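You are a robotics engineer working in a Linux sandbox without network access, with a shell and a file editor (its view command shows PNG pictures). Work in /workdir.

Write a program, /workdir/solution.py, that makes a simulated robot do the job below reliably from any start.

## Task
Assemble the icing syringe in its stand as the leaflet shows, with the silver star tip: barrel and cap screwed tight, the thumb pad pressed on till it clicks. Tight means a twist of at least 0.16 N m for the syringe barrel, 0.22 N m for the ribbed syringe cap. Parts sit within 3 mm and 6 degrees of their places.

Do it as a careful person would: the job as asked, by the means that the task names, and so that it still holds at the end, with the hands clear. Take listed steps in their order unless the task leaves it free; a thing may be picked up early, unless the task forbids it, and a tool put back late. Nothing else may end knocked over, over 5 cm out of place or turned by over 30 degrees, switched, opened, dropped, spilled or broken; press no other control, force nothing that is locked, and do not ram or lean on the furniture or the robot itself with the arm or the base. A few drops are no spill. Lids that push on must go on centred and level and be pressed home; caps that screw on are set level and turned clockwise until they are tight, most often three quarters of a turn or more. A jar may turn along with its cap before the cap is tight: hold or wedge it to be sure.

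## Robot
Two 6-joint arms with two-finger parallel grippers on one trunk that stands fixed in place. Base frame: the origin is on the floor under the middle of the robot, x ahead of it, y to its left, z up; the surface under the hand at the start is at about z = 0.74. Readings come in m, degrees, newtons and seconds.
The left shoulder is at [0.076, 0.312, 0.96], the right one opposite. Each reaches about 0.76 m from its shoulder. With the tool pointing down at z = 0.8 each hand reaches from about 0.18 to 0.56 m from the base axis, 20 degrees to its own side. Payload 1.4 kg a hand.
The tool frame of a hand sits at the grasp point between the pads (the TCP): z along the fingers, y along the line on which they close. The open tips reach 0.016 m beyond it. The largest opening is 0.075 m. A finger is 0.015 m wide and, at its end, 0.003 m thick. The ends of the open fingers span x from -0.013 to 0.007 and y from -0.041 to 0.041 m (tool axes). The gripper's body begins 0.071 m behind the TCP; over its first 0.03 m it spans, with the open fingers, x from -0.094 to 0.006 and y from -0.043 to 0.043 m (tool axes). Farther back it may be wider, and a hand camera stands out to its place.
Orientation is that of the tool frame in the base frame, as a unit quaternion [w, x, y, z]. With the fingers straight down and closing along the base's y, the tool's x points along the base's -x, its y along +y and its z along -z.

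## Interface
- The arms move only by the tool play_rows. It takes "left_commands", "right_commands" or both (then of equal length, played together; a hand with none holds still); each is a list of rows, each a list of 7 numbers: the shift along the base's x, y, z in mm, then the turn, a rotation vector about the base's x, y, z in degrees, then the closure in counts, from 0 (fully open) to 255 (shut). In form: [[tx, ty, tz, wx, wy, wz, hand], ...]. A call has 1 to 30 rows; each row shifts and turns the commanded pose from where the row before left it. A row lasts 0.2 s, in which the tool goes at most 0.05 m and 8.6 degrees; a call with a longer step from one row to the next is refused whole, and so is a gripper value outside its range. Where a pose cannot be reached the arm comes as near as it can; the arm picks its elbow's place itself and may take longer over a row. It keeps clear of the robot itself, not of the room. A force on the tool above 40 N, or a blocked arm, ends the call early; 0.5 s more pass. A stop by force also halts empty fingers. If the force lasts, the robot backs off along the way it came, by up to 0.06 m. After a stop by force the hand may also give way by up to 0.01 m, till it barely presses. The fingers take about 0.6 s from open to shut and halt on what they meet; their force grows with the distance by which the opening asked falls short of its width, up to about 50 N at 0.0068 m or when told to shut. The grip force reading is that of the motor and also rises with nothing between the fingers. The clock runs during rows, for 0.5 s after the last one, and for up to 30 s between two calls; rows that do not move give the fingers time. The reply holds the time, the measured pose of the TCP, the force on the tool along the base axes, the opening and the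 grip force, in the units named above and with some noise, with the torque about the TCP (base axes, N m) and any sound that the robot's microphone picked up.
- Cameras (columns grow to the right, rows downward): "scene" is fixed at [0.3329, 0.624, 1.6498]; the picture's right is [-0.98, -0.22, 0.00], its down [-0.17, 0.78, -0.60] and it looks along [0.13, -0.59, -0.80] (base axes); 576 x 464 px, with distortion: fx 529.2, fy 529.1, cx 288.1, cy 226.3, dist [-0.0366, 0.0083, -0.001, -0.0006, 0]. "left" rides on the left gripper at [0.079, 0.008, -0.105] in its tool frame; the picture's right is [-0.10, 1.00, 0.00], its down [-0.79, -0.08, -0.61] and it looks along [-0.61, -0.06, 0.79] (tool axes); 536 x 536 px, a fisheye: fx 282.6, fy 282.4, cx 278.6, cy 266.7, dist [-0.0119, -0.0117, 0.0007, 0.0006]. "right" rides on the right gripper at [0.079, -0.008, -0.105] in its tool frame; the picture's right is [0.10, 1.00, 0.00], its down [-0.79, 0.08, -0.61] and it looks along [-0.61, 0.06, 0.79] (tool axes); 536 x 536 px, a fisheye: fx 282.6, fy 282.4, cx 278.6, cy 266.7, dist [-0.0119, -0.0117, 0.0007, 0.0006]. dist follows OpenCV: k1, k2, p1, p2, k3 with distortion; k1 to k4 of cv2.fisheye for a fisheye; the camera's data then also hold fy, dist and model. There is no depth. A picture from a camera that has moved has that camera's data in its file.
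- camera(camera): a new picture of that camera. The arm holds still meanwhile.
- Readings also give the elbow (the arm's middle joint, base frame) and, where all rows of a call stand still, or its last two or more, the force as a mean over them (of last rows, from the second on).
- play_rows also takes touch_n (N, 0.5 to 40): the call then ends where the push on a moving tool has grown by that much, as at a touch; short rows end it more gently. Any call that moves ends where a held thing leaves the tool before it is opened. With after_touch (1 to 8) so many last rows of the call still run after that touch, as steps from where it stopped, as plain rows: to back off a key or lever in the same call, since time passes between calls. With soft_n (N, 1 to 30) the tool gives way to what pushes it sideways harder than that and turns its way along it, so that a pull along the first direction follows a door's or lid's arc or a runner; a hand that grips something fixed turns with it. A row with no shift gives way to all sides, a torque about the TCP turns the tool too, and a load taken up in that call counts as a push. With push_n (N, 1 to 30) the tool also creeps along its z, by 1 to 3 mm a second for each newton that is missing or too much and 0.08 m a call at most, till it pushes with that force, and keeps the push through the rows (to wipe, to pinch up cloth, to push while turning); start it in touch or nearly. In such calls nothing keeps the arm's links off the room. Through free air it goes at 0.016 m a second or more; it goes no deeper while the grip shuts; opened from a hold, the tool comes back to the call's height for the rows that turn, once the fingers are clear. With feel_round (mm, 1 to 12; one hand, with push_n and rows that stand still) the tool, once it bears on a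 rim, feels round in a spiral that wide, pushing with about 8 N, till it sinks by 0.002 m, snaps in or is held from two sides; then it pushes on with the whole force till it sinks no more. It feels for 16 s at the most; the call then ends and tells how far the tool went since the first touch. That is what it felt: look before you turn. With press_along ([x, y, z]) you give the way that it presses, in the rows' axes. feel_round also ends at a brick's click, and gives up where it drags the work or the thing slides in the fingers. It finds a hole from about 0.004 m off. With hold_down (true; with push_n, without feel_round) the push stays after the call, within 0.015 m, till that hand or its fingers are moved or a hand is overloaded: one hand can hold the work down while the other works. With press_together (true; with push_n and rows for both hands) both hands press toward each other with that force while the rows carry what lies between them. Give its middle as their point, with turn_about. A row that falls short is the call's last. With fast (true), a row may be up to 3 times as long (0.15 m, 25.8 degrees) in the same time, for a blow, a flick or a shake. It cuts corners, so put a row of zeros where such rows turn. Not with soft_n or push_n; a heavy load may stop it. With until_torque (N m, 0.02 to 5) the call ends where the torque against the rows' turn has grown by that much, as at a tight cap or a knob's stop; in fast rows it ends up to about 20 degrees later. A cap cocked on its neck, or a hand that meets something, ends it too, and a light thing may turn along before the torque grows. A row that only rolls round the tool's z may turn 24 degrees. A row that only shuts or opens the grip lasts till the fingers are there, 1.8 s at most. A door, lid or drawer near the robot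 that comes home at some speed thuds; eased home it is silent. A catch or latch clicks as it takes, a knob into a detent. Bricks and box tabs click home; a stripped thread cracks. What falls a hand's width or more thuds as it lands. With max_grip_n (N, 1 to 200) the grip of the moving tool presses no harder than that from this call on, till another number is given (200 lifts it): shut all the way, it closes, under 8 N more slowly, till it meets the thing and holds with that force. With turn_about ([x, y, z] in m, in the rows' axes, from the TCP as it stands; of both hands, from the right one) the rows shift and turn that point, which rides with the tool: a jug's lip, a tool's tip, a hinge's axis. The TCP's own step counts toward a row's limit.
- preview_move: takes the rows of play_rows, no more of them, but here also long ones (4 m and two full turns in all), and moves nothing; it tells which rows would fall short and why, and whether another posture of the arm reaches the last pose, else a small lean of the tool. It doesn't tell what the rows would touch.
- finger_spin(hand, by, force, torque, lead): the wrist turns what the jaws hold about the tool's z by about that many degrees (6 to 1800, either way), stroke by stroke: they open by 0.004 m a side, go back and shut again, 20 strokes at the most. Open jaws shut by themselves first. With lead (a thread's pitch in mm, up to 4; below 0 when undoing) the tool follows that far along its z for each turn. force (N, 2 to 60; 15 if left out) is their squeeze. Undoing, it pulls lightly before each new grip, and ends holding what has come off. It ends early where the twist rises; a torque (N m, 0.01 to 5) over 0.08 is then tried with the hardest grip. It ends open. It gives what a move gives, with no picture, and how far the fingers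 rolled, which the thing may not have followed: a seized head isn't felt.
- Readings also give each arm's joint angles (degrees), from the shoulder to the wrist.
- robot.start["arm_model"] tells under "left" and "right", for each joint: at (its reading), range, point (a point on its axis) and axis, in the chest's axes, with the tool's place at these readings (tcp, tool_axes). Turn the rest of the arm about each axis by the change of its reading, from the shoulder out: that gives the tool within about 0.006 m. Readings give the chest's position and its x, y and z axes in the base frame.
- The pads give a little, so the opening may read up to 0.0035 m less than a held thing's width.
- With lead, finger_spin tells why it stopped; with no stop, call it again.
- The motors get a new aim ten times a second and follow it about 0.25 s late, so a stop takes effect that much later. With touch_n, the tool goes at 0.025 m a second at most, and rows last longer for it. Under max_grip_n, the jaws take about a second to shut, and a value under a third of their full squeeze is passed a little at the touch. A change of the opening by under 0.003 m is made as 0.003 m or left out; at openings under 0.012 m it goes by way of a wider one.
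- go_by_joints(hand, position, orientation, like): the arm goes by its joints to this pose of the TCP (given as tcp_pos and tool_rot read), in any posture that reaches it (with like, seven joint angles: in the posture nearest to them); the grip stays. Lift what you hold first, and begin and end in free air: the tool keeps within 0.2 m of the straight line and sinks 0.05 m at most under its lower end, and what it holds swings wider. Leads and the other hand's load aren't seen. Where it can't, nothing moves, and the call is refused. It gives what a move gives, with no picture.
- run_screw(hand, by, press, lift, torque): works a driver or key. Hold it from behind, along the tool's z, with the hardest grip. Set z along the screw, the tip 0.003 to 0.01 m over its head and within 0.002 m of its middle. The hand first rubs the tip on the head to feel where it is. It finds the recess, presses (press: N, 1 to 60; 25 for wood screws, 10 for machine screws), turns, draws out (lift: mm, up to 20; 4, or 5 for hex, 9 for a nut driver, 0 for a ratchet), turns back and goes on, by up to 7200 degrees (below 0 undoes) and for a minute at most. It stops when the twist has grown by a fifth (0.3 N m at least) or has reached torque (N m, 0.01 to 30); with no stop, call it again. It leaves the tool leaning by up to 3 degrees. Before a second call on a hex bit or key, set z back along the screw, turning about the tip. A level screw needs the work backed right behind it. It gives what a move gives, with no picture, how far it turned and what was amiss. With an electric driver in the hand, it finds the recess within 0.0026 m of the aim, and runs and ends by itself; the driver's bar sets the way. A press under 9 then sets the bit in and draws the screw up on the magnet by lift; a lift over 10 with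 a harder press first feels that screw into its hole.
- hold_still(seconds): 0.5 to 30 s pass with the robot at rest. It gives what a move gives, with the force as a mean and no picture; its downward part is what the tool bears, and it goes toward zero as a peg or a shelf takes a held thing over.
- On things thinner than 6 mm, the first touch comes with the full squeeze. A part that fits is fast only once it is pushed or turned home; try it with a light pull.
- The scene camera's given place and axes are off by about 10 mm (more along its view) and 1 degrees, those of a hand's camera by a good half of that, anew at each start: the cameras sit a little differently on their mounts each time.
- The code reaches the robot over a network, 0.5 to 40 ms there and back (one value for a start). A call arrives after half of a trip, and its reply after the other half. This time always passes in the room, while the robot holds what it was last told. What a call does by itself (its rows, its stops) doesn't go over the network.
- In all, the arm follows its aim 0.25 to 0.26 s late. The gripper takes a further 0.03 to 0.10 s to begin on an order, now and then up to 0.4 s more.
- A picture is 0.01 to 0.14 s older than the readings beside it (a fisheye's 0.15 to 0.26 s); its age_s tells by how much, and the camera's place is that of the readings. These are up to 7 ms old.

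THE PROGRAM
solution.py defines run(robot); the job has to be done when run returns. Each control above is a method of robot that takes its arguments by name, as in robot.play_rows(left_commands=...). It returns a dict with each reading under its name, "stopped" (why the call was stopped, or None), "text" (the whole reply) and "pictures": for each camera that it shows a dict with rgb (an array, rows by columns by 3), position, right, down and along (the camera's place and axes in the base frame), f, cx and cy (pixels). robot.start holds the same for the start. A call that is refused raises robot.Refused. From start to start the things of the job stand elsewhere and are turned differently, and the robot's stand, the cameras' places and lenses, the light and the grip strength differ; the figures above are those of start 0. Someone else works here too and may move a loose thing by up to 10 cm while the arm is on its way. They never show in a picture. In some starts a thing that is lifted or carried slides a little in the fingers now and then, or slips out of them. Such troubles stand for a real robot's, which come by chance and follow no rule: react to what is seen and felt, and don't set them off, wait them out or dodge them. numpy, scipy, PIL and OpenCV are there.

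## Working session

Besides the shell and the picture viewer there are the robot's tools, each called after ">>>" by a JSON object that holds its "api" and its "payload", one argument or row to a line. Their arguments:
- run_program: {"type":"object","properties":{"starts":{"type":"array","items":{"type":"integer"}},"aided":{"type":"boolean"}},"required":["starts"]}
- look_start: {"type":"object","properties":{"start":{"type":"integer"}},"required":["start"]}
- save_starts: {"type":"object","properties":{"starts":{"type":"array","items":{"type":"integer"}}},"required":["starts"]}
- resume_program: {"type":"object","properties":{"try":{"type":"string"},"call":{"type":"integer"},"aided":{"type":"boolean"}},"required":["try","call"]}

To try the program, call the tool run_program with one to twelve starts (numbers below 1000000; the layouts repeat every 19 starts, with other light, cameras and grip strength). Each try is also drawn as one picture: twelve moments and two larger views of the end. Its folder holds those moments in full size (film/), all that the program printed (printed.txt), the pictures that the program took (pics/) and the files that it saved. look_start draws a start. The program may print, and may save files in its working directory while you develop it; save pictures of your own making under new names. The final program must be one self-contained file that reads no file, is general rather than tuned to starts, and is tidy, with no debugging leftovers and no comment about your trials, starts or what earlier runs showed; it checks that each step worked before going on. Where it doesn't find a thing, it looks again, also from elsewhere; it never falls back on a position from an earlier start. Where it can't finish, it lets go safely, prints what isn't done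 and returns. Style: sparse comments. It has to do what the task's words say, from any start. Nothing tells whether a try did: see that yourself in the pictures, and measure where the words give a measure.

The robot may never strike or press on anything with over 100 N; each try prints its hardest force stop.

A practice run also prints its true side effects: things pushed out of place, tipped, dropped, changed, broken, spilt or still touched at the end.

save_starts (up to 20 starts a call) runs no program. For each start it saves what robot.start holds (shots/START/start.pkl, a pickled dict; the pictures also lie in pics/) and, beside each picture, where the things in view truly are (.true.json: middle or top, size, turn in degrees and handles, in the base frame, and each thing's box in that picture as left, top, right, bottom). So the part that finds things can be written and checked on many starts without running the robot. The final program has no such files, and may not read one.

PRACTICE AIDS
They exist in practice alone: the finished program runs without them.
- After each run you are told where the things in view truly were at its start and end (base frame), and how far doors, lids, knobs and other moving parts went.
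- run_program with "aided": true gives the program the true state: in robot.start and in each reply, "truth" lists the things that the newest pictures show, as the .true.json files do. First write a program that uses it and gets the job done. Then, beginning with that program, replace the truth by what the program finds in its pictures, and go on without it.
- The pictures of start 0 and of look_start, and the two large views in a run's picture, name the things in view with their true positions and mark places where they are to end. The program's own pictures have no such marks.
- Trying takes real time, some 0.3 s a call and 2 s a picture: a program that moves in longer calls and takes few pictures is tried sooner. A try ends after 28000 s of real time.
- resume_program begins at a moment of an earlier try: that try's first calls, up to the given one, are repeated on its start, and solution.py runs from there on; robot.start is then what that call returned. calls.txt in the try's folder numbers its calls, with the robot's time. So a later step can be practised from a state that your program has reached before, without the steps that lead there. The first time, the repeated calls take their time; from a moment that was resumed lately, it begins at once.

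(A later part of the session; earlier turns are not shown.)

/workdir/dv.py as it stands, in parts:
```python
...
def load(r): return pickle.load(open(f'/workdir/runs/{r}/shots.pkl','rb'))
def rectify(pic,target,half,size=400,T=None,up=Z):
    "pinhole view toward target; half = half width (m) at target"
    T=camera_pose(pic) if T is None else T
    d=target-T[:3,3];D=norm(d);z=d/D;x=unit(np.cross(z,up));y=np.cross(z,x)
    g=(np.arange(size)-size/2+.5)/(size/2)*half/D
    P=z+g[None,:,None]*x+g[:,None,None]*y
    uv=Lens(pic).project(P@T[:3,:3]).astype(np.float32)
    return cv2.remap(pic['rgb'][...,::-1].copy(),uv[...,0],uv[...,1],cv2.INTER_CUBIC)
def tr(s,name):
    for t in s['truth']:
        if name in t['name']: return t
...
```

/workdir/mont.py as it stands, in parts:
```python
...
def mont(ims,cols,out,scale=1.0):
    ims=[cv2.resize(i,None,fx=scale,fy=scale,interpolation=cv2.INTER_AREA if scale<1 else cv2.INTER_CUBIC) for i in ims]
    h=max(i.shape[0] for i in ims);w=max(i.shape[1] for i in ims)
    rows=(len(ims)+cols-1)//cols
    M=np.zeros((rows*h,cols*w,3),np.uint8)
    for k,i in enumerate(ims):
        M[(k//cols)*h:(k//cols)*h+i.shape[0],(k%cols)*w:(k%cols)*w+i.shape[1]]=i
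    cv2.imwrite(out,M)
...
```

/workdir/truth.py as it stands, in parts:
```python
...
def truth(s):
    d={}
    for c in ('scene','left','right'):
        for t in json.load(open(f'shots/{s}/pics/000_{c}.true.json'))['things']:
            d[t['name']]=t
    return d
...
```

```bash
cd /workdir; cat src/geo.py src/chain.py src/lens.py
```

```text
import cv2
import numpy as np
from scipy import ndimage
from scipy.spatial.transform import Rotation

X, Y, Z = np.eye(3)
DOWN = np.diag([-1.0, 1.0, -1.0])
rad, deg, norm = np.radians, np.degrees, np.linalg.norm


def unit(v):
    v = np.asarray(v, float)
    return v / np.maximum(norm(v, axis=-1, keepdims=True), 1e-12)


def rot(v):
    return Rotation.from_rotvec(v).as_matrix()


def rotvec(R):
    return Rotation.from_matrix(R).as_rotvec()


def spin(axis, angle):
    return rot(np.multiply.outer(angle, axis))


def angle(a, b):
    return deg(np.arccos(np.clip(np.sum(unit(a) * unit(b), -1), -1, 1)))


def align(a, b):
    """The least rotation that takes direction a to direction b."""
    c = np.cross(a, b)
    if norm(c) < 1e-9:
        c = np.cross(a, X if abs(a[0]) < 0.9 else Y)
    return rot(unit(c) * rad(angle(a, b)))


def pose(R=np.eye(3), p=(0, 0, 0)):
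    R, p = np.asarray(R, float), np.asarray(p, float)
    T = np.zeros(np.broadcast_shapes(R.shape[:-2], p.shape[:-1]) + (4, 4))
    T[..., :3, :3], T[..., :3, 3], T[..., 3, 3] = R, p, 1
    return T


def inv(T):
    R = np.swapaxes(T[..., :3, :3], -1, -2)
    return pose(R, -(R @ T[..., :3, 3:])[..., 0])


def apply(T, P):
    return np.asarray(P) @ np.swapaxes(T[..., :3, :3], -1, -2) + (T[:3, 3] if T.ndim == 2 else T[..., None, :3, 3])


def shifted(T, d):
    return pose(T[..., :3, :3], T[..., :3, 3] + d)


def nudged(T, d):
    """T shifted by d[:3] and turned about its own origin by d[3:], both in the outer frame."""
    return pose(rot(d[3:]) @ T[:3, :3], T[:3, 3] + d[:3])


def offset(A, B):
    """The nudge that takes pose A to pose B."""
    return np.r_[B[:3, 3] - A[:3, 3], rotvec(B[:3, :3] @ A[:3, :3].T)]


def leaning(heading, lean, roll=0.0):
    """Tool axes with the fingers leaning from straight down toward a heading (degrees)."""
    return spin(Z, rad(heading)) @ spin(Y, -rad(lean)) @ DOWN @ spin(Z, rad(roll))
from geo import *


class Chain:
    """Closed-form kinematics of one arm, in angles that mean the same for both arms."""
    USED = [0, 1, 3, 4, 5, 6]
    ZERO = rad([0, 0, 90, 90, 90, 0])
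    SHOULDER = np.array([0.02, 0.96])
    UPPER, FORE, WRIST = 0.264, np.array([0.245, 0.06]), 0.074
    TCP = np.array([0.044, 0.0, 0.1663])

    def __init__(self, model, side):
        self.base = np.array([*model['point'][0][:2], 0.0])
        self.sign = np.array([-1, 1, 1, 1, 1, 1] if side == 'left' else [1, 1, 1, 1, -1, -1])
        self.range = np.sort((rad(model['range'])[self.USED].T - self.ZERO) * self.sign, axis=0)

    def angles(self, reading):
        return (rad(reading)[self.USED] - self.ZERO) * self.sign

    def links(self, q):
        """Points on and directions of the six joint axes, and the tool's pose."""
        q = np.moveaxis(np.asarray(q, float), -1, 0)
        R1 = spin(Z, q[0])
        R2, R3, R4 = (R1 @ spin(Y, a) for a in np.cumsum(q[1:4], axis=0))
        R5 = R4 @ spin(X, q[4])
        R = R5 @ spin(Z, q[5]) @ DOWN
        shoulder = self.base + R1 @ [self.SHOULDER[0], 0, self.SHOULDER[1]]
        elbow = shoulder + R2 @ [0, 0, self.UPPER]
        pitch = elbow + R3 @ [self.FORE[0], 0, self.FORE[1]]
        wrist = pitch - R4 @ [0, 0, self.WRIST]
        points = np.stack([self.base + 0 * wrist, shoulder, elbow, pitch, wrist, wrist], -2)
        axes = np.stack([R1 @ Z, R1 @ Y, R1 @ Y, R1 @ Y, R4 @ X, R5 @ Z], -2)
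        return points, axes, pose(R, wrist + R @ self.TCP)

    def forward(self, q):
        return self.links(q)[2]

    def jacobian(self, q):
        points, axes, T = self.links(q)
        return np.vstack([np.cross(axes, T[:3, 3] - points).T, axes.T])

    def inverse(self, T):
        """Joint angles, and how many degrees they keep from their limits (negative: out of reach)."""
        R = T[..., :3, :3]
        wrist = T[..., :3, 3] - R @ self.TCP - self.base
        heading = np.arctan2(wrist[..., 1], wrist[..., 0])
        M = spin(Z, -heading) @ R @ DOWN
        pitch = np.arctan2(M[..., 0, 2], M[..., 2, 2])
        yaw = -np.arcsin(np.clip(M[..., 1, 2], -1, 1))
        roll = np.arctan2(M[..., 1, 0], M[..., 1, 1])
        r = norm(wrist[..., :2], axis=-1) + self.WRIST * np.sin(pitch) - self.SHOULDER[0]
        h = wrist[..., 2] + self.WRIST * np.cos(pitch) - self.SHOULDER[1]
        fore = norm(self.FORE)
        cos = (r * r + h * h - self.UPPER ** 2 - fore ** 2) / (2 * self.UPPER * fore)
        bend = np.arccos(np.clip(cos, -1, 1))
        shoulder = np.arctan2(r, h) - np.arctan2(fore * np.sin(bend), self.UPPER + fore * np.cos(bend))
        elbow = bend - np.arctan2(*self.FORE)
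        q = np.stack([heading, shoulder, elbow, pitch - shoulder - elbow, yaw, roll], -1)
        slack = deg(np.minimum(q - self.range[0], self.range[1] - q).min(-1))
        stretch = np.where(cos < 1, (deg(bend) - 16) / 2, -8 - 100 * (cos - 1))
        return q, np.minimum(slack, np.minimum(stretch, 200 * (norm(wrist[..., :2], axis=-1) - 0.07)))
from geo import *


class Lens:
    def __init__(self, pic):
        self.f = np.array([pic['f'], pic['fy']])
        self.c = np.array([pic['cx'], pic['cy']])
        self.k = np.r_[np.asarray(pic['dist'])[3::-1], 1]

    def project(self, P):
        r = np.maximum(norm(P[..., :2], axis=-1), 1e-9)
        t = np.minimum(np.arctan2(r, P[..., 2]), 1.5)
        return self.c + self.f * P[..., :2] * (t * np.polyval(self.k, t * t) / r)[..., None]

    def rays(self, uv):
        m = (np.asarray(uv, float) - self.c) / self.f
        d = np.maximum(norm(m, axis=-1), 1e-9)
        t = d
        for _ in range(6):
            t = d / np.polyval(self.k, t * t)
        return np.concatenate([m * (np.sin(t) / d)[..., None], np.cos(t)[..., None]], -1)


def camera_pose(pic):
    R = np.array([pic['right'], pic['down'], pic['along']]).T
    return pose(Rotation.from_matrix(R).as_matrix(), pic['position'])
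```

```bash
cd /workdir; cat src/shape.py src/view.py models.py
```

```text
from geo import *


class Shape:
    """A solid of turned and extruded pieces (given in mm): its edges, and a voxel grid for what it hides."""

    def __init__(self, turned=(), prisms=(), cuts=(), lines=(), step=1.5, voxel=0.5, clear=False):
        self.step, self.voxel, self.clear = step, voxel, clear
        self.creases, self.cones = [], []
        for profile, *at in turned:
            self._turn(np.array(profile, float), np.array([*(at[0] if at else (0, 0)), 0.0]))
        for outline, z0, z1 in prisms:
            self._extrude(np.array(outline, float), z0, z1, 1)
        for outline, z0, z1 in cuts:
            self._extrude(np.array(outline, float), z0, z1, -1)
        for r, z in lines:
            e = self._circle(r)
            self._add(r * e + z * Z, np.cross(Z, e), e, e, 2)
        P, tangent, n1, n2, kind, edge = map(np.concatenate, zip(*self.creases))
        self.cones = np.array(self.cones).reshape(-1, 8) / ([1000] * 5 + [1] * 3)
        self.box = np.array([P.min(0), P.max(0)]) / 1000
        self._fill(turned, prisms, cuts)
        P, e = P / 1000, 0.0015 * voxel
        real = np.where(kind == 1, self.holds(P + e * unit(n1 - n2)) & self.holds(P + e * unit(n2 - n1)),
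                        self.holds(P - e * (n1 + n2)))
        self.P, self.tangent, self.n1, self.n2, self.kind, self.edge = (v[real] for v in (P, tangent, n1, n2, kind, edge))
        self._hollow()

    def _circle(self, r):
        a = np.linspace(0, 2 * np.pi, max(12, int(2 * np.pi * r / self.step)), endpoint=False)
        return np.stack([np.cos(a), np.sin(a), 0 * a], -1)

    def _add(self, P, tangent, n1, n2, kind):
        one = np.ones(len(P), int)
        self.creases.append([P, tangent + 0 * P, n1 + 0 * P, n2 + 0 * P, kind * one, len(self.creases) * one])

    def _turn(self, profile, at):
        d = np.roll(profile, -1, 0) - profile
        normals = unit(d[:, ::-1] * [1, -1])
        for i, (r, z) in enumerate(profile):
            a, b = normals[i - 1], normals[i]
            if r > 0:
                e = self._circle(r)
                self._add(at + r * e + z * Z, np.cross(Z, e), a[0] * e + a[1] * Z, b[0] * e + b[1] * Z,
                          int(a[0] * b[1] < a[1] * b[0]))
            n = int(norm(d[i]) / self.step) if b[0] > 0.2 else 0
            for t in (np.arange(n) + 0.5) / max(n, 1):
                self.cones.append([*at, *(profile[i] + t * d[i]), *b, len(self.creases) - 1])

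    def _extrude(self, outline, z0, z1, side):
        d = np.roll(outline, -1, 0) - outline
        normals = side * unit(np.c_[d[:, 1], -d[:, 0], 0 * d[:, 0]])
        for i, corner in enumerate(outline):
            n = max(1, int(norm(d[i]) / self.step))
            P = np.c_[corner + np.outer((np.arange(n) + 0.5) / n, d[i]), np.zeros(n)]
            self._add(P + z1 * Z, unit([*d[i], 0]), normals[i], Z, 0)
            self._add(P + z0 * Z, unit([*d[i], 0]), normals[i], -side * Z, int(side < 0))
            n = int((z1 - z0) / self.step)
            P = np.r_[corner, 0] + np.outer(z0 + (np.arange(n) + 0.5) / max(n, 1) * (z1 - z0), Z)
            self._add(P, Z, normals[i - 1], normals[i], int(side * np.cross(normals[i - 1], normals[i])[2] < 0))

    def _fill(self, turned, prisms, cuts):
        self.low, high = self.box * 1000 + [[-2 * self.voxel], [2 * self.voxel]]
        x, y, z = (np.arange(a, b, self.voxel) + self.voxel / 2 for a, b in zip(self.low, high))
        grid = np.zeros((len(x), len(y), len(z)), bool)
        for profile, *at in turned:
            cx, cy = at[0] if at else (0, 0)
            r = np.round(np.hypot(x[:, None] - cx, y - cy) * 10).astype(int)
            section = np.zeros((r.max() + 1, 10 * int(z[-1] - z[0] + 2)), np.uint8)
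            cv2.fillPoly(section, [np.int32(np.round((np.array(profile)[:, ::-1] - [z[0], 0]) * 10))], 1)
            grid |= (section[:, np.round((z - z[0]) * 10).astype(int)] > 0)[r]
        for pieces, value in ((prisms, True), (cuts, False)):
            for outline, z0, z1 in pieces:
                plan = np.zeros(grid.shape[:2], np.uint8)
                corners = (np.array(outline)[:, ::-1] - [y[0], x[0]]) / self.voxel
                cv2.fillPoly(plan, [np.int32(np.round(corners * 16))], 1, shift=4)
                grid[(plan > 0)[..., None] & (z > z0) & (z < z1)] = value
        self.grid = grid

    def _hollow(self):
        grid, self.grid = self.grid, ndimage.binary_erosion(self.grid)
        skin = (np.argwhere(grid & ~self.grid) + 0.5) * self.voxel + self.low
        self.skin = np.random.default_rng(0).permutation(skin)[:3000] / 1000

    def holds(self, P):
        i = np.clip(((P * 1000 - self.low) / self.voxel).astype(np.int32), 0, np.array(self.grid.shape) - 1)
        return self.grid[i[..., 0], i[..., 1], i[..., 2]]

    def hides(self, P, eye):
        """Which of the points this solid hides from the eye."""
        d = unit(eye - P) + 1e-12
        a, b = (self.box[:, None] - P) / d
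        near = np.maximum(np.minimum(a, b).max(1), 0.002 * self.voxel)
        far = np.minimum(np.maximum(a, b).min(1), norm(eye - P, axis=1))
        hit = near < far
        t = near[hit, None] + (far - near)[hit, None] * np.linspace(0, 1, 40) ** 1.3
        hit[hit] = self.holds(P[hit, None] + t[..., None] * d[hit, None]).any(1)
        return hit

    def contours(self, eye):
        """The edge points that the eye sees: place, tangent, outward side, kind (0 outline, 1 crease, 2 line), number."""
        to = unit(eye - self.P)
        f1, f2 = np.sum(to * self.n1, 1), np.sum(to * self.n2, 1)
        outline = (self.kind == 0) & (f1 * f2 < 0)
        crease = (np.minimum(f1, f2) > 0) & (np.sum(self.n1 * self.n2, 1) < 0.9)
        keep = outline | crease | ((self.kind == 2) & (f1 > 0.25))
        at, (r, z, nr, nz, number) = self.cones[:, :3], self.cones[:, 3:].T
        e = eye - at
        cos = (r * nr - nz * (e[:, 2] - z)) / (nr * np.maximum(np.hypot(e[:, 0], e[:, 1]), 1e-6))
        found = [(self.P[keep], self.tangent[keep], (self.n1 + self.n2)[keep],
                  np.where(self.kind == 2, 2, ~outline)[keep], self.edge[keep])]
        for side in (-1, 1):
            a = np.arctan2(e[:, 1], e[:, 0]) + side * np.arccos(np.clip(cos, -1, 1))
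            out = np.stack([np.cos(a), np.sin(a), 0 * a], -1)
            cone = (at + r[:, None] * out + np.outer(z, Z), np.outer(nr, Z) - nz[:, None] * out,
                    nr[:, None] * out + np.outer(nz, Z), np.zeros(len(a), int), 1000 + number.astype(int))
            found.append([v[abs(cos) < 1] for v in cone])
        found = [np.concatenate(v) for v in zip(*found)]
        seen = ~self.hides(found[0], eye) & ~self.holds(found[0] + unit(found[2]) * 0.003 * self.voxel)
        return [v[seen] for v in found]
from shape import *
from lens import *


def sample(image, uv):
    uv = np.float32(uv).reshape(-1, *uv.shape[-2:])
    return cv2.remap(image, uv[..., 0], uv[..., 1], cv2.INTER_LINEAR, borderMode=cv2.BORDER_REPLICATE)


class View:
    def __init__(self, pic):
        self.lens = Lens(pic)
        self.rgb = pic['rgb']
        self.image = cv2.GaussianBlur(np.float32(pic['rgb']), (0, 0), 0.6)
        self.log = np.log(self.image + 12)
        self.read = camera_pose(pic)
        lit = cv2.GaussianBlur(self.image.max(2), (0, 0), 1)
        v, u = np.indices(lit.shape)
        self.free = np.float32((np.hypot(u - self.lens.c[0], v - self.lens.c[1]) < 290) & (v > 1) & (u > 1) & (u < lit.shape[1] - 2))

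    def edges(self, C, contours, reach, cue=None, free=None):
        """Look across each contour point for its edge. C is the camera's pose in the points' frame.
        Gives the points, the pixel shift per metre of their motion, the shift found and how sure it is."""
        P, tangent, out, kind = contours[:4]
        probes = P + np.concatenate([np.stack([0 * P, tangent, out]), 0 * P + np.eye(3)[:, None]]) * 1e-4
        uv = self.lens.project(apply(inv(C), probes))
        along = unit(uv[1] - uv[0])
        across = along[:, ::-1] * [1, -1]
        across *= np.where(np.sum(across * (uv[2] - uv[0]), 1) < 0, -1, 1)[:, None]
        gain = np.sum((uv[3:] - uv[0]) * across, -1).T / 1e-4
        h = 0.5 if reach < 7 else 1.0
        s = np.arange(-np.ceil(reach) - 2, np.ceil(reach) + 2.01, h)
        line = uv[0][:, None] + s[:, None] * across[:, None]
        profile = sum(sample(self.image, line + k * along[:, None]) for k in (-1.2, 0, 1.2)) / 3
        level = ndimage.uniform_filter1d(profile.mean(2), int(8 / h) + 1, axis=1) + 25
        d = np.gradient(profile, h, axis=1)
        grey = d.mean(2)
        strength = np.sqrt(grey ** 2 + 3 * np.sum((d - grey[..., None]) ** 2, 2)) / level
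        ridge = ndimage.gaussian_filter1d(profile.mean(2), 0.9 / h, axis=1, order=2) / h ** 2 / level
        strength = np.where(kind[:, None] == 2, 2.5 * np.maximum(ridge, 0), strength)
        merit = strength / (strength + 0.06)
        if cue is not None:
            c, k = sample(cue, line), int(2 / h)
            inside, outside = np.roll(c, k, 1), np.roll(c, -k, 1)
            merit *= np.where(kind[:, None] == 0, (0.15 + 0.85 * inside) * (1 - 0.7 * outside), 0.6)
        peak = (strength > np.roll(strength, 1, 1)) & (strength >= np.roll(strength, -1, 1)) & (abs(s) <= reach)
        merit *= peak * (sample(self.free if free is None else free, line) > 0.99)
        i = np.argmax(merit * np.exp(-(s / reach) ** 2), 1).clip(1, len(s) - 2)
        n = np.arange(len(P))
        a, b, c = (strength[n, i + k] for k in (-1, 0, 1))
        shift = s[i] + h * np.clip(0.5 * (a - c) / np.minimum(a - 2 * b + c, -1e-9), -1, 1)
        return P, gain, shift, merit[n, i]


def normal_equations(rows, shift, weight, reach):
    """Robust least squares of edge shifts: the information matrix and vector."""
    weight = weight / (1 + (shift / (0.4 * reach)) ** 2) / (0.5 * reach) ** 2
    return rows.T @ (rows * weight[:, None]), rows.T @ (weight * shift)
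from dv import *
def ngon(r,n,a0=0): return [(r*np.cos(a),r*np.sin(a)) for a in a0+np.arange(n)*2*np.pi/n]
def hexa(af): return ngon(af/np.sqrt(3),6,np.pi/6)
def wings(R,w,L):
    a=np.arcsin(w/R)
    half=[(L-w+w*np.cos(t),w*np.sin(t)) for t in np.linspace(-np.pi/2,np.pi/2,13)]+[(R*np.cos(t),R*np.sin(t)) for t in np.linspace(a,np.pi-a,25)]
    return half+[(-x,-y) for x,y in half]
D={
'stand':(dict(R=60,h=14,c=1.5,pr=3.5,pR=23,z0=50,rR=31,H=64,ri=14,zf=56,af=42),lambda R,h,c,pr,pR,z0,rR,H,ri,zf,af:dict(turned=[([(0,0),(R,0),(R,h-c),(R-c,h),(0,h)],),([(ri,z0),(rR,z0),(rR,H),(18,H),(18,zf),(ri,zf)],)]+[([(0,h-3),(pr,h-3),(pr,z0+2),(0,z0+2)],p) for p in ngon(pR,6)],cuts=[(hexa(af),zf,H+0.01)],step=2)),
'nose':(dict(af=40,hh=19,nr=16.5,H=30,ri=9.7,c=1),lambda af,hh,nr,H,ri,c:dict(turned=[([(ri,0),(nr-3,0),(nr-3,hh-2),(nr,hh-2),(nr,H-c),(nr-c,H),(ri,H)],)],prisms=[(hexa(af),0,hh)],cuts=[(ngon(ri-.3,24),-1,hh+1)])),
'star':(dict(r0=5,r1=9.3,zc=43,R=12,H=53,ri=9),lambda r0,r1,zc,R,H,ri:dict(turned=[([(0,0),(r0,0),(r1,zc),(R,zc),(R,H),(ri,H),(ri-2,30),(0,30)],)])),
'roll':(dict(r0=13.5,R=16,c=5,H=62,cb=5,rb=13.5),lambda r0,R,c,H,cb,rb:dict(turned=[([(0,0),(rb,0),(R,cb),(R,H-c),(r0,H),(0,H)],)])),
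'barrel':(dict(R=22,zs=92,nr=19,H=112,l0=30,dl=13),lambda R,zs,nr,H,l0,dl:dict(turned=[([(0,0),(R,0),(R,zs),(nr,zs),(nr,H),(0,H)],)],lines=[(R,l0+i*dl) for i in range(5)])),
'plunger':(dict(R=16.5,h=6,r=6,zs=75,rs=4,H=84,c=1),lambda R,h,r,zs,rs,H,c:dict(turned=[([(0,0),(R,0),(R,h),(r,h),(r,zs),(rs,zs),(rs,H-2),(rs-c,H),(0,H)],)])),
'winged':(dict(R=25.5,w=10,L=53,H=9,ri=19.5),lambda R,w,L,H,ri:dict(prisms=[(wings(R,w,L),0,H)],cuts=[(ngon(ri,60),0,H)])),
'cap':(dict(R=24.5,H=17,ri=6.7,t=3),lambda R,H,ri,t:dict(turned=[([(21,0),(R,0),(R,H),(ri,H),(ri,H-t),(21,H-t)],)])),
'thumb':(dict(ri=4.2,r=9,z1=7,z2=10,R=16,H=20,c=1),lambda ri,r,z1,z2,R,H,c:dict(turned=[([(ri,0),(r,0),(r,z1),(R,z2),(R,H-c),(R-c,H),(0,H),(0,10),(ri,10)],)],step=1.2)),
'board':(dict(w=140,l=800,t=10),lambda w,l,t:dict(prisms=[(box(w,l),-t,0)],step=6,voxel=2)),
'table':(dict(x0=-330,x1=470,y0=-680,y1=680),lambda x0,x1,y0,y1:dict(prisms=[([(x0,y0),(x1,y0),(x1,y1),(x0,y1)],-40,-10)],step=15,voxel=5)),
'block':(dict(x0=-20,x1=20,y0=170,y1=255,h=36),lambda x0,x1,y0,y1,h:dict(prisms=[([(x0,y0),(x1,y0),(x1,y1),(x0,y1)],0,h)],step=2.5,voxel=1)),
}
import os,json
if os.path.exists('/workdir/dims.json'):
    for k,v in json.load(open('/workdir/dims.json')).items(): D[k][0].update({a:b for a,b in v.items() if a in D[k][0]})
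def make(n,**ch): return Shape(**D[n][1](**{**D[n][0],**ch}))
def ramp(x,a,b): return np.float32(np.clip((x-a)/(b-a),0,1))
def cues(v):
    r,g,b=np.moveaxis(v.log,2,0)
    c=dict(blue=ramp(b-r,-0.1,0.1),wood=ramp(r-b,0.3,0.45)*ramp(g,4.3,4.6),pink=ramp(r-g,0.35,0.5),green=ramp(g-r,-0.05,0.1)*ramp(g-b,0.2,0.4))
    c['white']=ramp(r-b,0.45,0.3)*ramp(r-b,-0.15,0)*ramp(g,4.3,4.7)
    return c
CUE=dict(board='blue',table='wood',nose='pink',winged='pink',thumb='pink',roll='green',plunger='white',cap='white',block='white')
```

```bash
cd /workdir; cat ex.py dv.py t_board.py solution.py truth.py mont.py
```

```text
import sys,pickle,time
sys.path.insert(0,'/workdir/src')
from chain import *
LOG=None
def log(*a):
    global LOG
    if LOG is None: LOG=open('log.txt','a')
    print(*a,file=LOG,flush=True)
np.set_printoptions(precision=4,suppress=True,linewidth=160)
def readpose(r,h):
    q=r[h+'_tool_rot']; return pose(Rotation.from_quat([*q[1:],q[0]]).as_matrix(),r[h+'_tcp_pos'])
class Ex:
    def __init__(s,robot):
        s.r=robot; s.last=robot.start
        st=robot.start if 'arm_model' in robot.start else pickle.load(open('/workdir/shots/0/start.pkl','rb'))
        s.ch={h:Chain(st['arm_model'][h],h) for h in('left','right')}
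        s.aim={h:readpose(s.last,h) for h in s.ch}
        s.g={'left':0,'right':0}; s.shots=[]; s.moves=[]
    def pose(s,h): return readpose(s.last,h)
    def q(s,h): return s.ch[h].angles(s.last[h+'_joint angles'])
    def play(s,h,Ts,still=0,**kw):
        rows=[];A=s.aim[h]
        for T in Ts:
            d=offset(A,T);A=T;rows.append([*map(float,d[:3]*1000),*map(float,deg(d[3:])),s.g[h]])
        rows+=[[0]*6+[s.g[h]]]*still
        for i in range(0,len(rows),30):
            q0=s.q(h)
            s.last=s.r.play_rows(**{h+'_commands':rows[i:i+30]},**kw)
            if s.last['stopped'] or 'out of reach' in s.last['text']:
                log('stopped',s.last['stopped'],[l for l in s.last['text'].split('\n') if 'reach' in l]); s.aim[h]=s.pose(h); return s.last
        s.aim[h]=A
        s.moves.append((h,q0,s.ch[h].inverse(A)[0],s.q(h),s.last[h+'_force'],s.last[h+'_wrist_torque'],s.pose(h),A))
        return s.last
    def move(s,h,T,step=0.03,joint=True,**kw):
        c=s.ch[h];q1,m=c.inverse(T)
        if m<0.5: log('unreachable',h,T[:3,3],m); return None
        d=offset(s.aim[h],T)
        n=int(max(1,np.ceil(norm(d[:3])/step),np.ceil(deg(norm(d[3:]))/6)))
        if joint:
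            q0=c.inverse(s.aim[h])[0];n=int(max(n,np.ceil(deg(abs(q1-q0).max())/5)))+1
            Ts=c.forward(q0+np.outer(np.arange(1,n+1)/n,q1-q0))
        else: Ts=[nudged(s.aim[h],d*(i+1)/n) for i in range(n)]
        return s.play(h,Ts,**kw)
    def grip(s,h,g,**kw):
        s.g[h]=g; s.last=s.r.play_rows(**{h+'_commands':[[0,0,0,0,0,0,g]]},**kw); return s.last
    def shot(s,cam,tag=''):
        r=s.r.camera(camera=cam); pic=r['pictures'][cam]
        s.shots.append(dict(cam=cam,tag=tag,pic=pic,read={k:v for k,v in s.last.items() if k not in('pictures','text')},truth=r.get('truth')))
        return pic
    def save(s):
        pickle.dump(s.shots,open('shots.pkl','wb'));pickle.dump(s.moves,open('moves.pkl','wb'))
    def true(s,name):
        for t in s.r.start['truth']:
            if name in t['name']: return np.array(t['centre']),t
    def head(s,h,p):
        d=np.array(p[:2])-s.ch[h].base[:2]; return deg(np.arctan2(d[1],d[0]))
from ex import *
from lens import *
from mont import mont
def load(r): return pickle.load(open(f'/workdir/runs/{r}/shots.pkl','rb'))
def rectify(pic,target,half,size=400,T=None,up=Z):
    "pinhole view toward target; half = half width (m) at target"
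    T=camera_pose(pic) if T is None else T
    d=target-T[:3,3];D=norm(d);z=d/D;x=unit(np.cross(z,up));y=np.cross(z,x)
    g=(np.arange(size)-size/2+.5)/(size/2)*half/D
    P=z+g[None,:,None]*x+g[:,None,None]*y
    uv=Lens(pic).project(P@T[:3,:3]).astype(np.float32)
    return cv2.remap(pic['rgb'][...,::-1].copy(),uv[...,0],uv[...,1],cv2.INTER_CUBIC)
def tr(s,name):
    for t in s['truth']:
        if name in t['name']: return t
from view import *
def box(w,d,cx=0,cy=0): return [(cx-w/2,cy-d/2),(cx+w/2,cy-d/2),(cx+w/2,cy+d/2),(cx-w/2,cy+d/2)]
def draw(img,lens,C,contours,sc=1,org=(0,0),col=None):
    uv=lens.project(apply(inv(C),contours[0]))
    for (u,v),k in zip(uv,contours[3]):
        x,y=int((u-org[0]+.5)*sc),int((v-org[1]+.5)*sc)
        if 0<=x<img.shape[1] and 0<=y<img.shape[0]: cv2.circle(img,(x,y),0 if sc<3 else 1,col or [(0,255,0),(0,255,255),(255,0,255)][k],-1)
def zoom(view,C,cs,size=400,pad=10,dots=True):
    uv=view.lens.project(apply(inv(C),cs[0]));lo=uv.min(0)-pad;hi=uv.max(0)+pad
    w=(hi-lo).max();org=(lo+hi)/2-w/2;sc=size/w
    M=np.array([[1/sc,0,org[0]+.5/sc-.5],[0,1/sc,org[1]+.5/sc-.5]])
    im=cv2.warpAffine(view.rgb[...,::-1].copy(),M,(size,size),flags=cv2.INTER_CUBIC|cv2.WARP_INVERSE_MAP)
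    if dots: draw(im,view.lens,C,cs,sc,org)
    return cv2.rotate(im,cv2.ROTATE_180)
NOM={'left':pose(rot(rad([-28.45,-31.3,91.75])),[0.079,0.0078,-0.1047]),'right':pose(rot(rad([-30.6,-27.7,81.1])),[0.079,-0.0078,-0.1042])}
FV=np.array([[-43.5,0,-40.4],[-17.8,0,-0.7],[-4.2,0,15.1],[6.5,0,14.75],[6.9,2.45,14.5],[7.1,7.15,-12.5],[7.3,22.8,-50.7]])/1000
def fcont(gap,V=FV):
    P=[];T=[];O=[]
    for sg in(-1,1):
        for i in range(len(V)-1):
            n=max(2,int(norm(V[i+1]-V[i])/0.0015))
            for t in (np.arange(n)+.5)/n:
                P.append((V[i]*(1-t)+t*V[i+1]+[0,gap/2,0])*[1,sg,1]);T.append(unit(V[i+1]-V[i])*[1,sg,1])
                O.append(np.array([[0,-1,0],[0,-1,0],[0,-1,1],[0,0,1],[0,1,0],[0,1,0]][i])*[1,sg,1])
    return [np.array(P),np.array(T),np.array(O,float),np.zeros(len(P),int)]
def mountfit(views,h,gap=0.075):
    m=np.zeros(6);cs=fcont(gap);sig=np.array([.005]*3+[.007]*3)
    for reach in [25,25,20,12,8,6,4,3,2,2,2]:
        H=np.diag(sig**-2);g=-m/sig**2;C=nudged(NOM[h],m)
        for v in views:
            cue=np.float32(np.clip((85-v.image.max(2))/30,0,1))
            P,a,r,w=v.edges(C,cs,reach,cue);h_,g_=normal_equations(-np.c_[a,np.cross(P-C[:3,3],a)],r,w,reach);H+=h_;g+=g_
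        m+=np.linalg.solve(H,g)
    return nudged(NOM[h],m),m
def handmask(v,M,gap):
    free=v.free.copy()
    fin=np.array([[-45,0,-40],[-18,0,-.7],[-4,0,15],[7,0,15],[7,2.5,15],[7,7.2,-12.5],[7,0,-12.5]])/1000
    fin2=np.array([[7,7.2,-12.5],[7,0,-12.5],[-45,0,-40],[7.5,24,-50],[8,25,-72],[8,0,-72],[-60,0,-72],[-60,25,-72]])/1000
    m=np.zeros(free.shape,np.uint8)
    for sg in(-1,1):
        for F in(fin,fin2):
            F=(F+[0,gap/2,0])*[1,sg,1]
            Q=(F[:,None,None]+np.linspace(0,1,5)[:,None]*(F[None,:,None]-F[:,None,None])).reshape(-1,3)
            cv2.fillConvexPoly(m,cv2.convexHull(np.int32(v.lens.project(apply(inv(M),Q)))),1)
    Q=np.array([[8,y,-62] for y in np.linspace(-62,62,15)])/1000
    uv=v.lens.project(apply(inv(M),Q));cv2.fillPoly(m,[np.int32(np.r_[uv,[[uv[-1,0],600],[uv[0,0],600]]])],1)
    return free*(1-cv2.dilate(m,np.ones((5,5),np.uint8)))
BOARD=Shape(prisms=[(box(140,800),-10,0)],step=5,voxel=2)
def blue(v):
    return np.float32(np.clip((v.log[...,2]-v.log[...,0]+0.1)/0.2,0,1))
def boardfit(v,C,B,sig=np.array([.02]*3+[.1]*3),reaches=(45,45,30,20,12,8,5,4,3,2,2,2)):
    C0=inv(B)@C;m=np.zeros(6);cue=blue(v)
    for reach in reaches:
        C=nudged(C0,m);cs=BOARD.contours(C[:3,3])
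        if reach>3.5: cs=[c[cs[3]==0] for c in cs]
        P,a,r,w=v.edges(C,cs,reach,cue)
        H,g=normal_equations(-np.c_[a,np.cross(P-C[:3,3],a)],r,w,reach)
        m+=np.linalg.solve(H+np.diag(sig**-2),g-m/sig**2)
    return B@nudged(C0,m),cs,r,w,H
def boardpose(s):
    from truth import truth
    t=truth(s).get('collared plain tip');c=t['centre'] if t else [0.572,0.137]
    return pose(np.eye(3),[c[0],c[1]-0.237,0.75])
from models import *
SH={n:make(n) for n in('board','table','block')}
def scenefit(v,Tr,M,B,m=None,reaches=(40,40,30,20,12,8,5,4,3,2.5,2.5,2.5)):
    sig=np.array([.008]*3+[.05]*3);m=np.zeros(6) if m is None else m;cu=cues(v);T0=inv(B)@Tr
    for reach in reaches:
        T=nudged(T0,m);C=T@M;H=np.zeros((6,6));g=np.zeros(6);info={}
        for n,sh in SH.items():
            if n=='block' and reach>10: continue
            cs=sh.contours(C[:3,3])
            if reach>3.5 or n=='table': cs=[c[cs[3]==0] for c in cs]
            ok=angle(cs[0]-C[:3,3],C[:3,2])<62;cs=[c[ok] for c in cs]
            if ok.sum()<2: continue
            P,a,r,w=v.edges(C,cs,reach,cu[CUE[n]])
            if n=='table': w=w*0.3
            h_,g_=normal_equations(-np.c_[a,np.cross(P-T[:3,3],a)],r,w,reach);H+=h_;g+=g_;info[n]=(cs,r,w)
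        m=m+np.linalg.solve(H+np.diag(sig**-2),g-m/sig**2)
    return m,info,H
if __name__=='__main__':
  out=[];ims=[]
  for st in (0,4,9,13):
    S=load(f'005_start{st}');B=boardpose(st)
    for h in NOM:
        SS=[s for s in S if s['cam']==h];vs=[View(s['pic']) for s in SS]
        M,m=mountfit(vs[:3],h);print(st,h);ms=[]
        for k,(s,v) in enumerate(zip(SS,vs)):
            v.free=handmask(v,M,0.075)
            Tr=readpose(s['read'],h)
            d,info,H=scenefit(v,Tr,M,B);sd=np.sqrt(np.diag(np.linalg.inv(H+np.eye(6))))
            if st==0 or k<2: print('  ',(d[:3]*1000).round(1),deg(d[3:]).round(1),{n:float(np.median(abs(r[w>0.25])).round(2)) for n,(c,r,w) in info.items() if (w>.25).any()},'sd',(sd[:3]*1000).round(1))
            if st==0 and h=='left' and k in(0,4,6): 
                im=v.rgb[...,::-1].copy();im=cv2.resize(im,None,fx=1.2,fy=1.2)
                for c,_,_ in info.values(): draw(im,v.lens,inv(B)@nudged(Tr,d)@M,c,1.2,col=(0,0,255))
                ims.append(im[:500])
  mont(ims,3,'v/a.png')
import sys
sys.path.insert(0,'/workdir')
from ex import *
CAM=np.array([0.079,0,-0.105])
def run(robot):
    e=Ex(robot)
    for h,names in (('left',('nose','star','roll','barrel','stand')),('right',('plunger','winged','cap','thumb'))):
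        sg=1 if h=='left' else -1
        p=[0.48,sg*0.2,0.93];e.move(h,pose(leaning(0.5*e.head(h,p),12),p),still=1); e.shot(h,'survey')
        for n in names:
            try: c,t=e.true(n)
            except TypeError: continue
            for lean,dist,el,daz in ((72,0.10,15,0),(45,0.10,42,0),(20,0.12,65,20)):
                if n in('stand','barrel','plunger','winged'): dist+=0.03
                az=e.head(h,c)*0.6+daz
                cp=c+dist*np.array([-np.cos(rad(el))*np.cos(rad(az)),-np.cos(rad(el))*np.sin(rad(az)),np.sin(rad(el))])
                cp[2]=max(cp[2],0.79)
                R=leaning(az,lean);T=pose(R,cp-R@CAM)
                zmin=max(t['foot_top_z'][1]+0.03,0.845 if h=='left' else 0.80)
                if T[2,3]<zmin: T=shifted(T,[0,0,zmin-T[2,3]])
                if h=='right' and T[0,3]>0.66: continue
                if lean>60 and cp[0]>0.44 and h=='left': continue
                if e.ch[h].inverse(T)[1]<2 or e.ch[h].inverse(shifted(T,[0,0,0.09]))[1]<1: continue
                e.move(h,shifted(T,[0,0,0.09]));e.move(h,T,still=1);e.shot(h,n);e.move(h,shifted(T,[0,0,0.09]))
        e.move(h,pose(leaning(0,0),[0.27,0.42 if h=='left' else -0.42,0.97]))
    e.save()
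import json,glob
def truth(s):
    d={}
    for c in ('scene','left','right'):
        for t in json.load(open(f'shots/{s}/pics/000_{c}.true.json'))['things']:
            d[t['name']]=t
    return d
if __name__=='__main__':
    names=list(truth(0))
    alln=set()
    for s in range(19): alln|=set(truth(s))
    for n in sorted(alln):
        print(n)
        for s in range(19):
            t=truth(s).get(n)
            print('  ',s,None if t is None else (t['centre'],t['size'],t['yaw'],t['tilt'],t['foot_top_z'],{k:v for k,v in t.items() if k not in('name','centre','size','yaw','tilt','foot_top_z','box')}))
import sys,cv2,numpy as np
def mont(ims,cols,out,scale=1.0):
    ims=[cv2.resize(i,None,fx=scale,fy=scale,interpolation=cv2.INTER_AREA if scale<1 else cv2.INTER_CUBIC) for i in ims]
    h=max(i.shape[0] for i in ims);w=max(i.shape[1] for i in ims)
    rows=(len(ims)+cols-1)//cols
    M=np.zeros((rows*h,cols*w,3),np.uint8)
    for k,i in enumerate(ims):
        M[(k//cols)*h:(k//cols)*h+i.shape[0],(k%cols)*w:(k%cols)*w+i.shape[1]]=i
    cv2.imwrite(out,M)
if __name__=='__main__':
    out=sys.argv[1];cols=int(sys.argv[2]);sc=float(sys.argv[3])
    mont([cv2.imread(f) for f in sys.argv[4:]],cols,out,sc)
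```

View /workdir/start0/pics/000_scene.png

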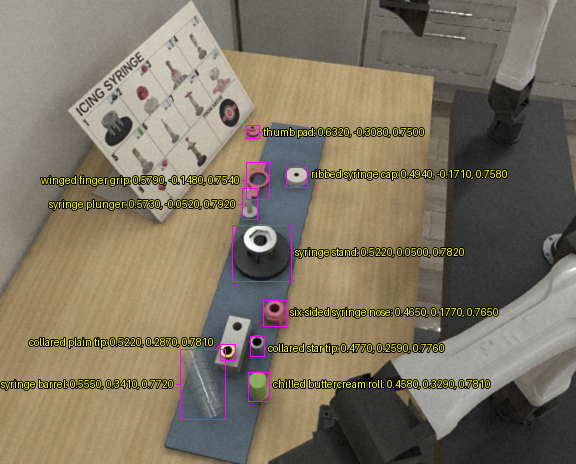

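```bash
cd /workdir; ls v runs/007_start0/pics | head -80; python3 -c "
from truth import *
for k,t in truth(0).items(): print(t)
"
```

```text
runs/007_start0/pics:
000_left.json
000_left.png
000_right.json
000_right.png
000_scene.json
000_scene.png
002_left.json
002_left.png
006_left.json
006_left.png
011_left.json
011_left.png
016_left.json
016_left.png
021_left.json
021_left.png
026_left.json
026_left.png
031_left.json
031_left.png
036_left.json
036_left.png
041_left.json
041_left.png
046_left.json
046_left.png
051_left.json
051_left.png
056_left.json
056_left.png
061_left.json
061_left.png
066_left.json
066_left.png
071_right.json
071_right.png
075_right.json
075_right.png
080_right.json
080_right.png
085_right.json
085_right.png
090_right.json
090_right.png
095_right.json
095_right.png
099_right.json
099_right.png
104_right.json
104_right.png
109_right.json
109_right.png

v:
a.png
b.png
c.png
d.png
{'name': 'syringe stand', 'centre': [0.522, 0.05, 0.782], 'size': [0.12, 0.12, 0.064], 'yaw': -90.0, 'tilt': 0, 'foot_top_z': [0.75, 0.814], 'box': [466, 278, 515, 334]}
{'name': 'six-sided syringe nose', 'centre': [0.465, 0.177, 0.765], 'size': [0.04, 0.046, 0.03], 'yaw': 93.0, 'tilt': 0, 'foot_top_z': [0.75, 0.78], 'box': [524, 275, 542, 297]}
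{'name': 'collared star tip', 'centre': [0.477, 0.259, 0.776], 'size': [0.024, 0.024, 0.053], 'yaw': -77.0, 'tilt': 0, 'foot_top_z': [0.75, 0.803], 'box': [541, 285, 557, 307]}
{'name': 'chilled buttercream roll', 'centre': [0.458, 0.329, 0.781], 'size': [0.032, 0.032, 0.062], 'yaw': 102.0, 'tilt': 0, 'foot_top_z': [0.75, 0.812], 'box': [554, 279, 573, 305]}
{'name': 'syringe plunger', 'centre': [0.573, -0.052, 0.792], 'size': [0.033, 0.033, 0.084], 'yaw': 80.0, 'tilt': 0, 'foot_top_z': [0.75, 0.834], 'box': [439, 309, 466, 348]}
{'name': 'winged finger grip', 'centre': [0.579, -0.148, 0.754], 'size': [0.106, 0.051, 0.009], 'yaw': -88.0, 'tilt': 0, 'foot_top_z': [0.75, 0.759], 'box': [401, 307, 434, 326]}
{'name': 'syringe barrel', 'centre': [0.555, 0.341, 0.772], 'size': [0.044, 0.044, 0.112], 'yaw': 132.0, 'tilt': 90, 'foot_top_z': [0.75, 0.794], 'box': [528, 299, 562, 332]}
{'name': 'ribbed syringe cap', 'centre': [0.494, -0.171, 0.758], 'size': [0.049, 0.049, 0.017], 'yaw': -167.0, 'tilt': 0, 'foot_top_z': [0.75, 0.767], 'box': [404, 274, 432, 300]}
{'name': 'thumb pad', 'centre': [0.632, -0.308, 0.75], 'size': [0.032, 0.032, 0.02], 'yaw': 34.0, 'tilt': 180, 'foot_top_z': [0.74, 0.76], 'box': [324, 322, 339, 338]}
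{'name': 'collared plain tip', 'centre': [0.522, 0.287, 0.781], 'size': [0.024, 0.024, 0.053], 'yaw': -90.0, 'tilt': 0, 'foot_top_z': [0.754, 0.807], 'box': [543, 306, 554, 319]}
```

```bash
cd /workdir; cat > t1.py <<'EOF'
from models import *
S=load('007_start0')
ims=[]
for s in S:
    if s['tag']=='survey': continue
    t=tr(s,s['tag'])
    if t is None: continue
    c=np.array(t['centre'])
    im=rectify(s['pic'],c,max(t['size'])*0.62+0.008,300)
    ims.append(im)
print(len(ims))
mont(ims,6,'v/a.png')
EOF
python3 t1.py
```

```text
21
```

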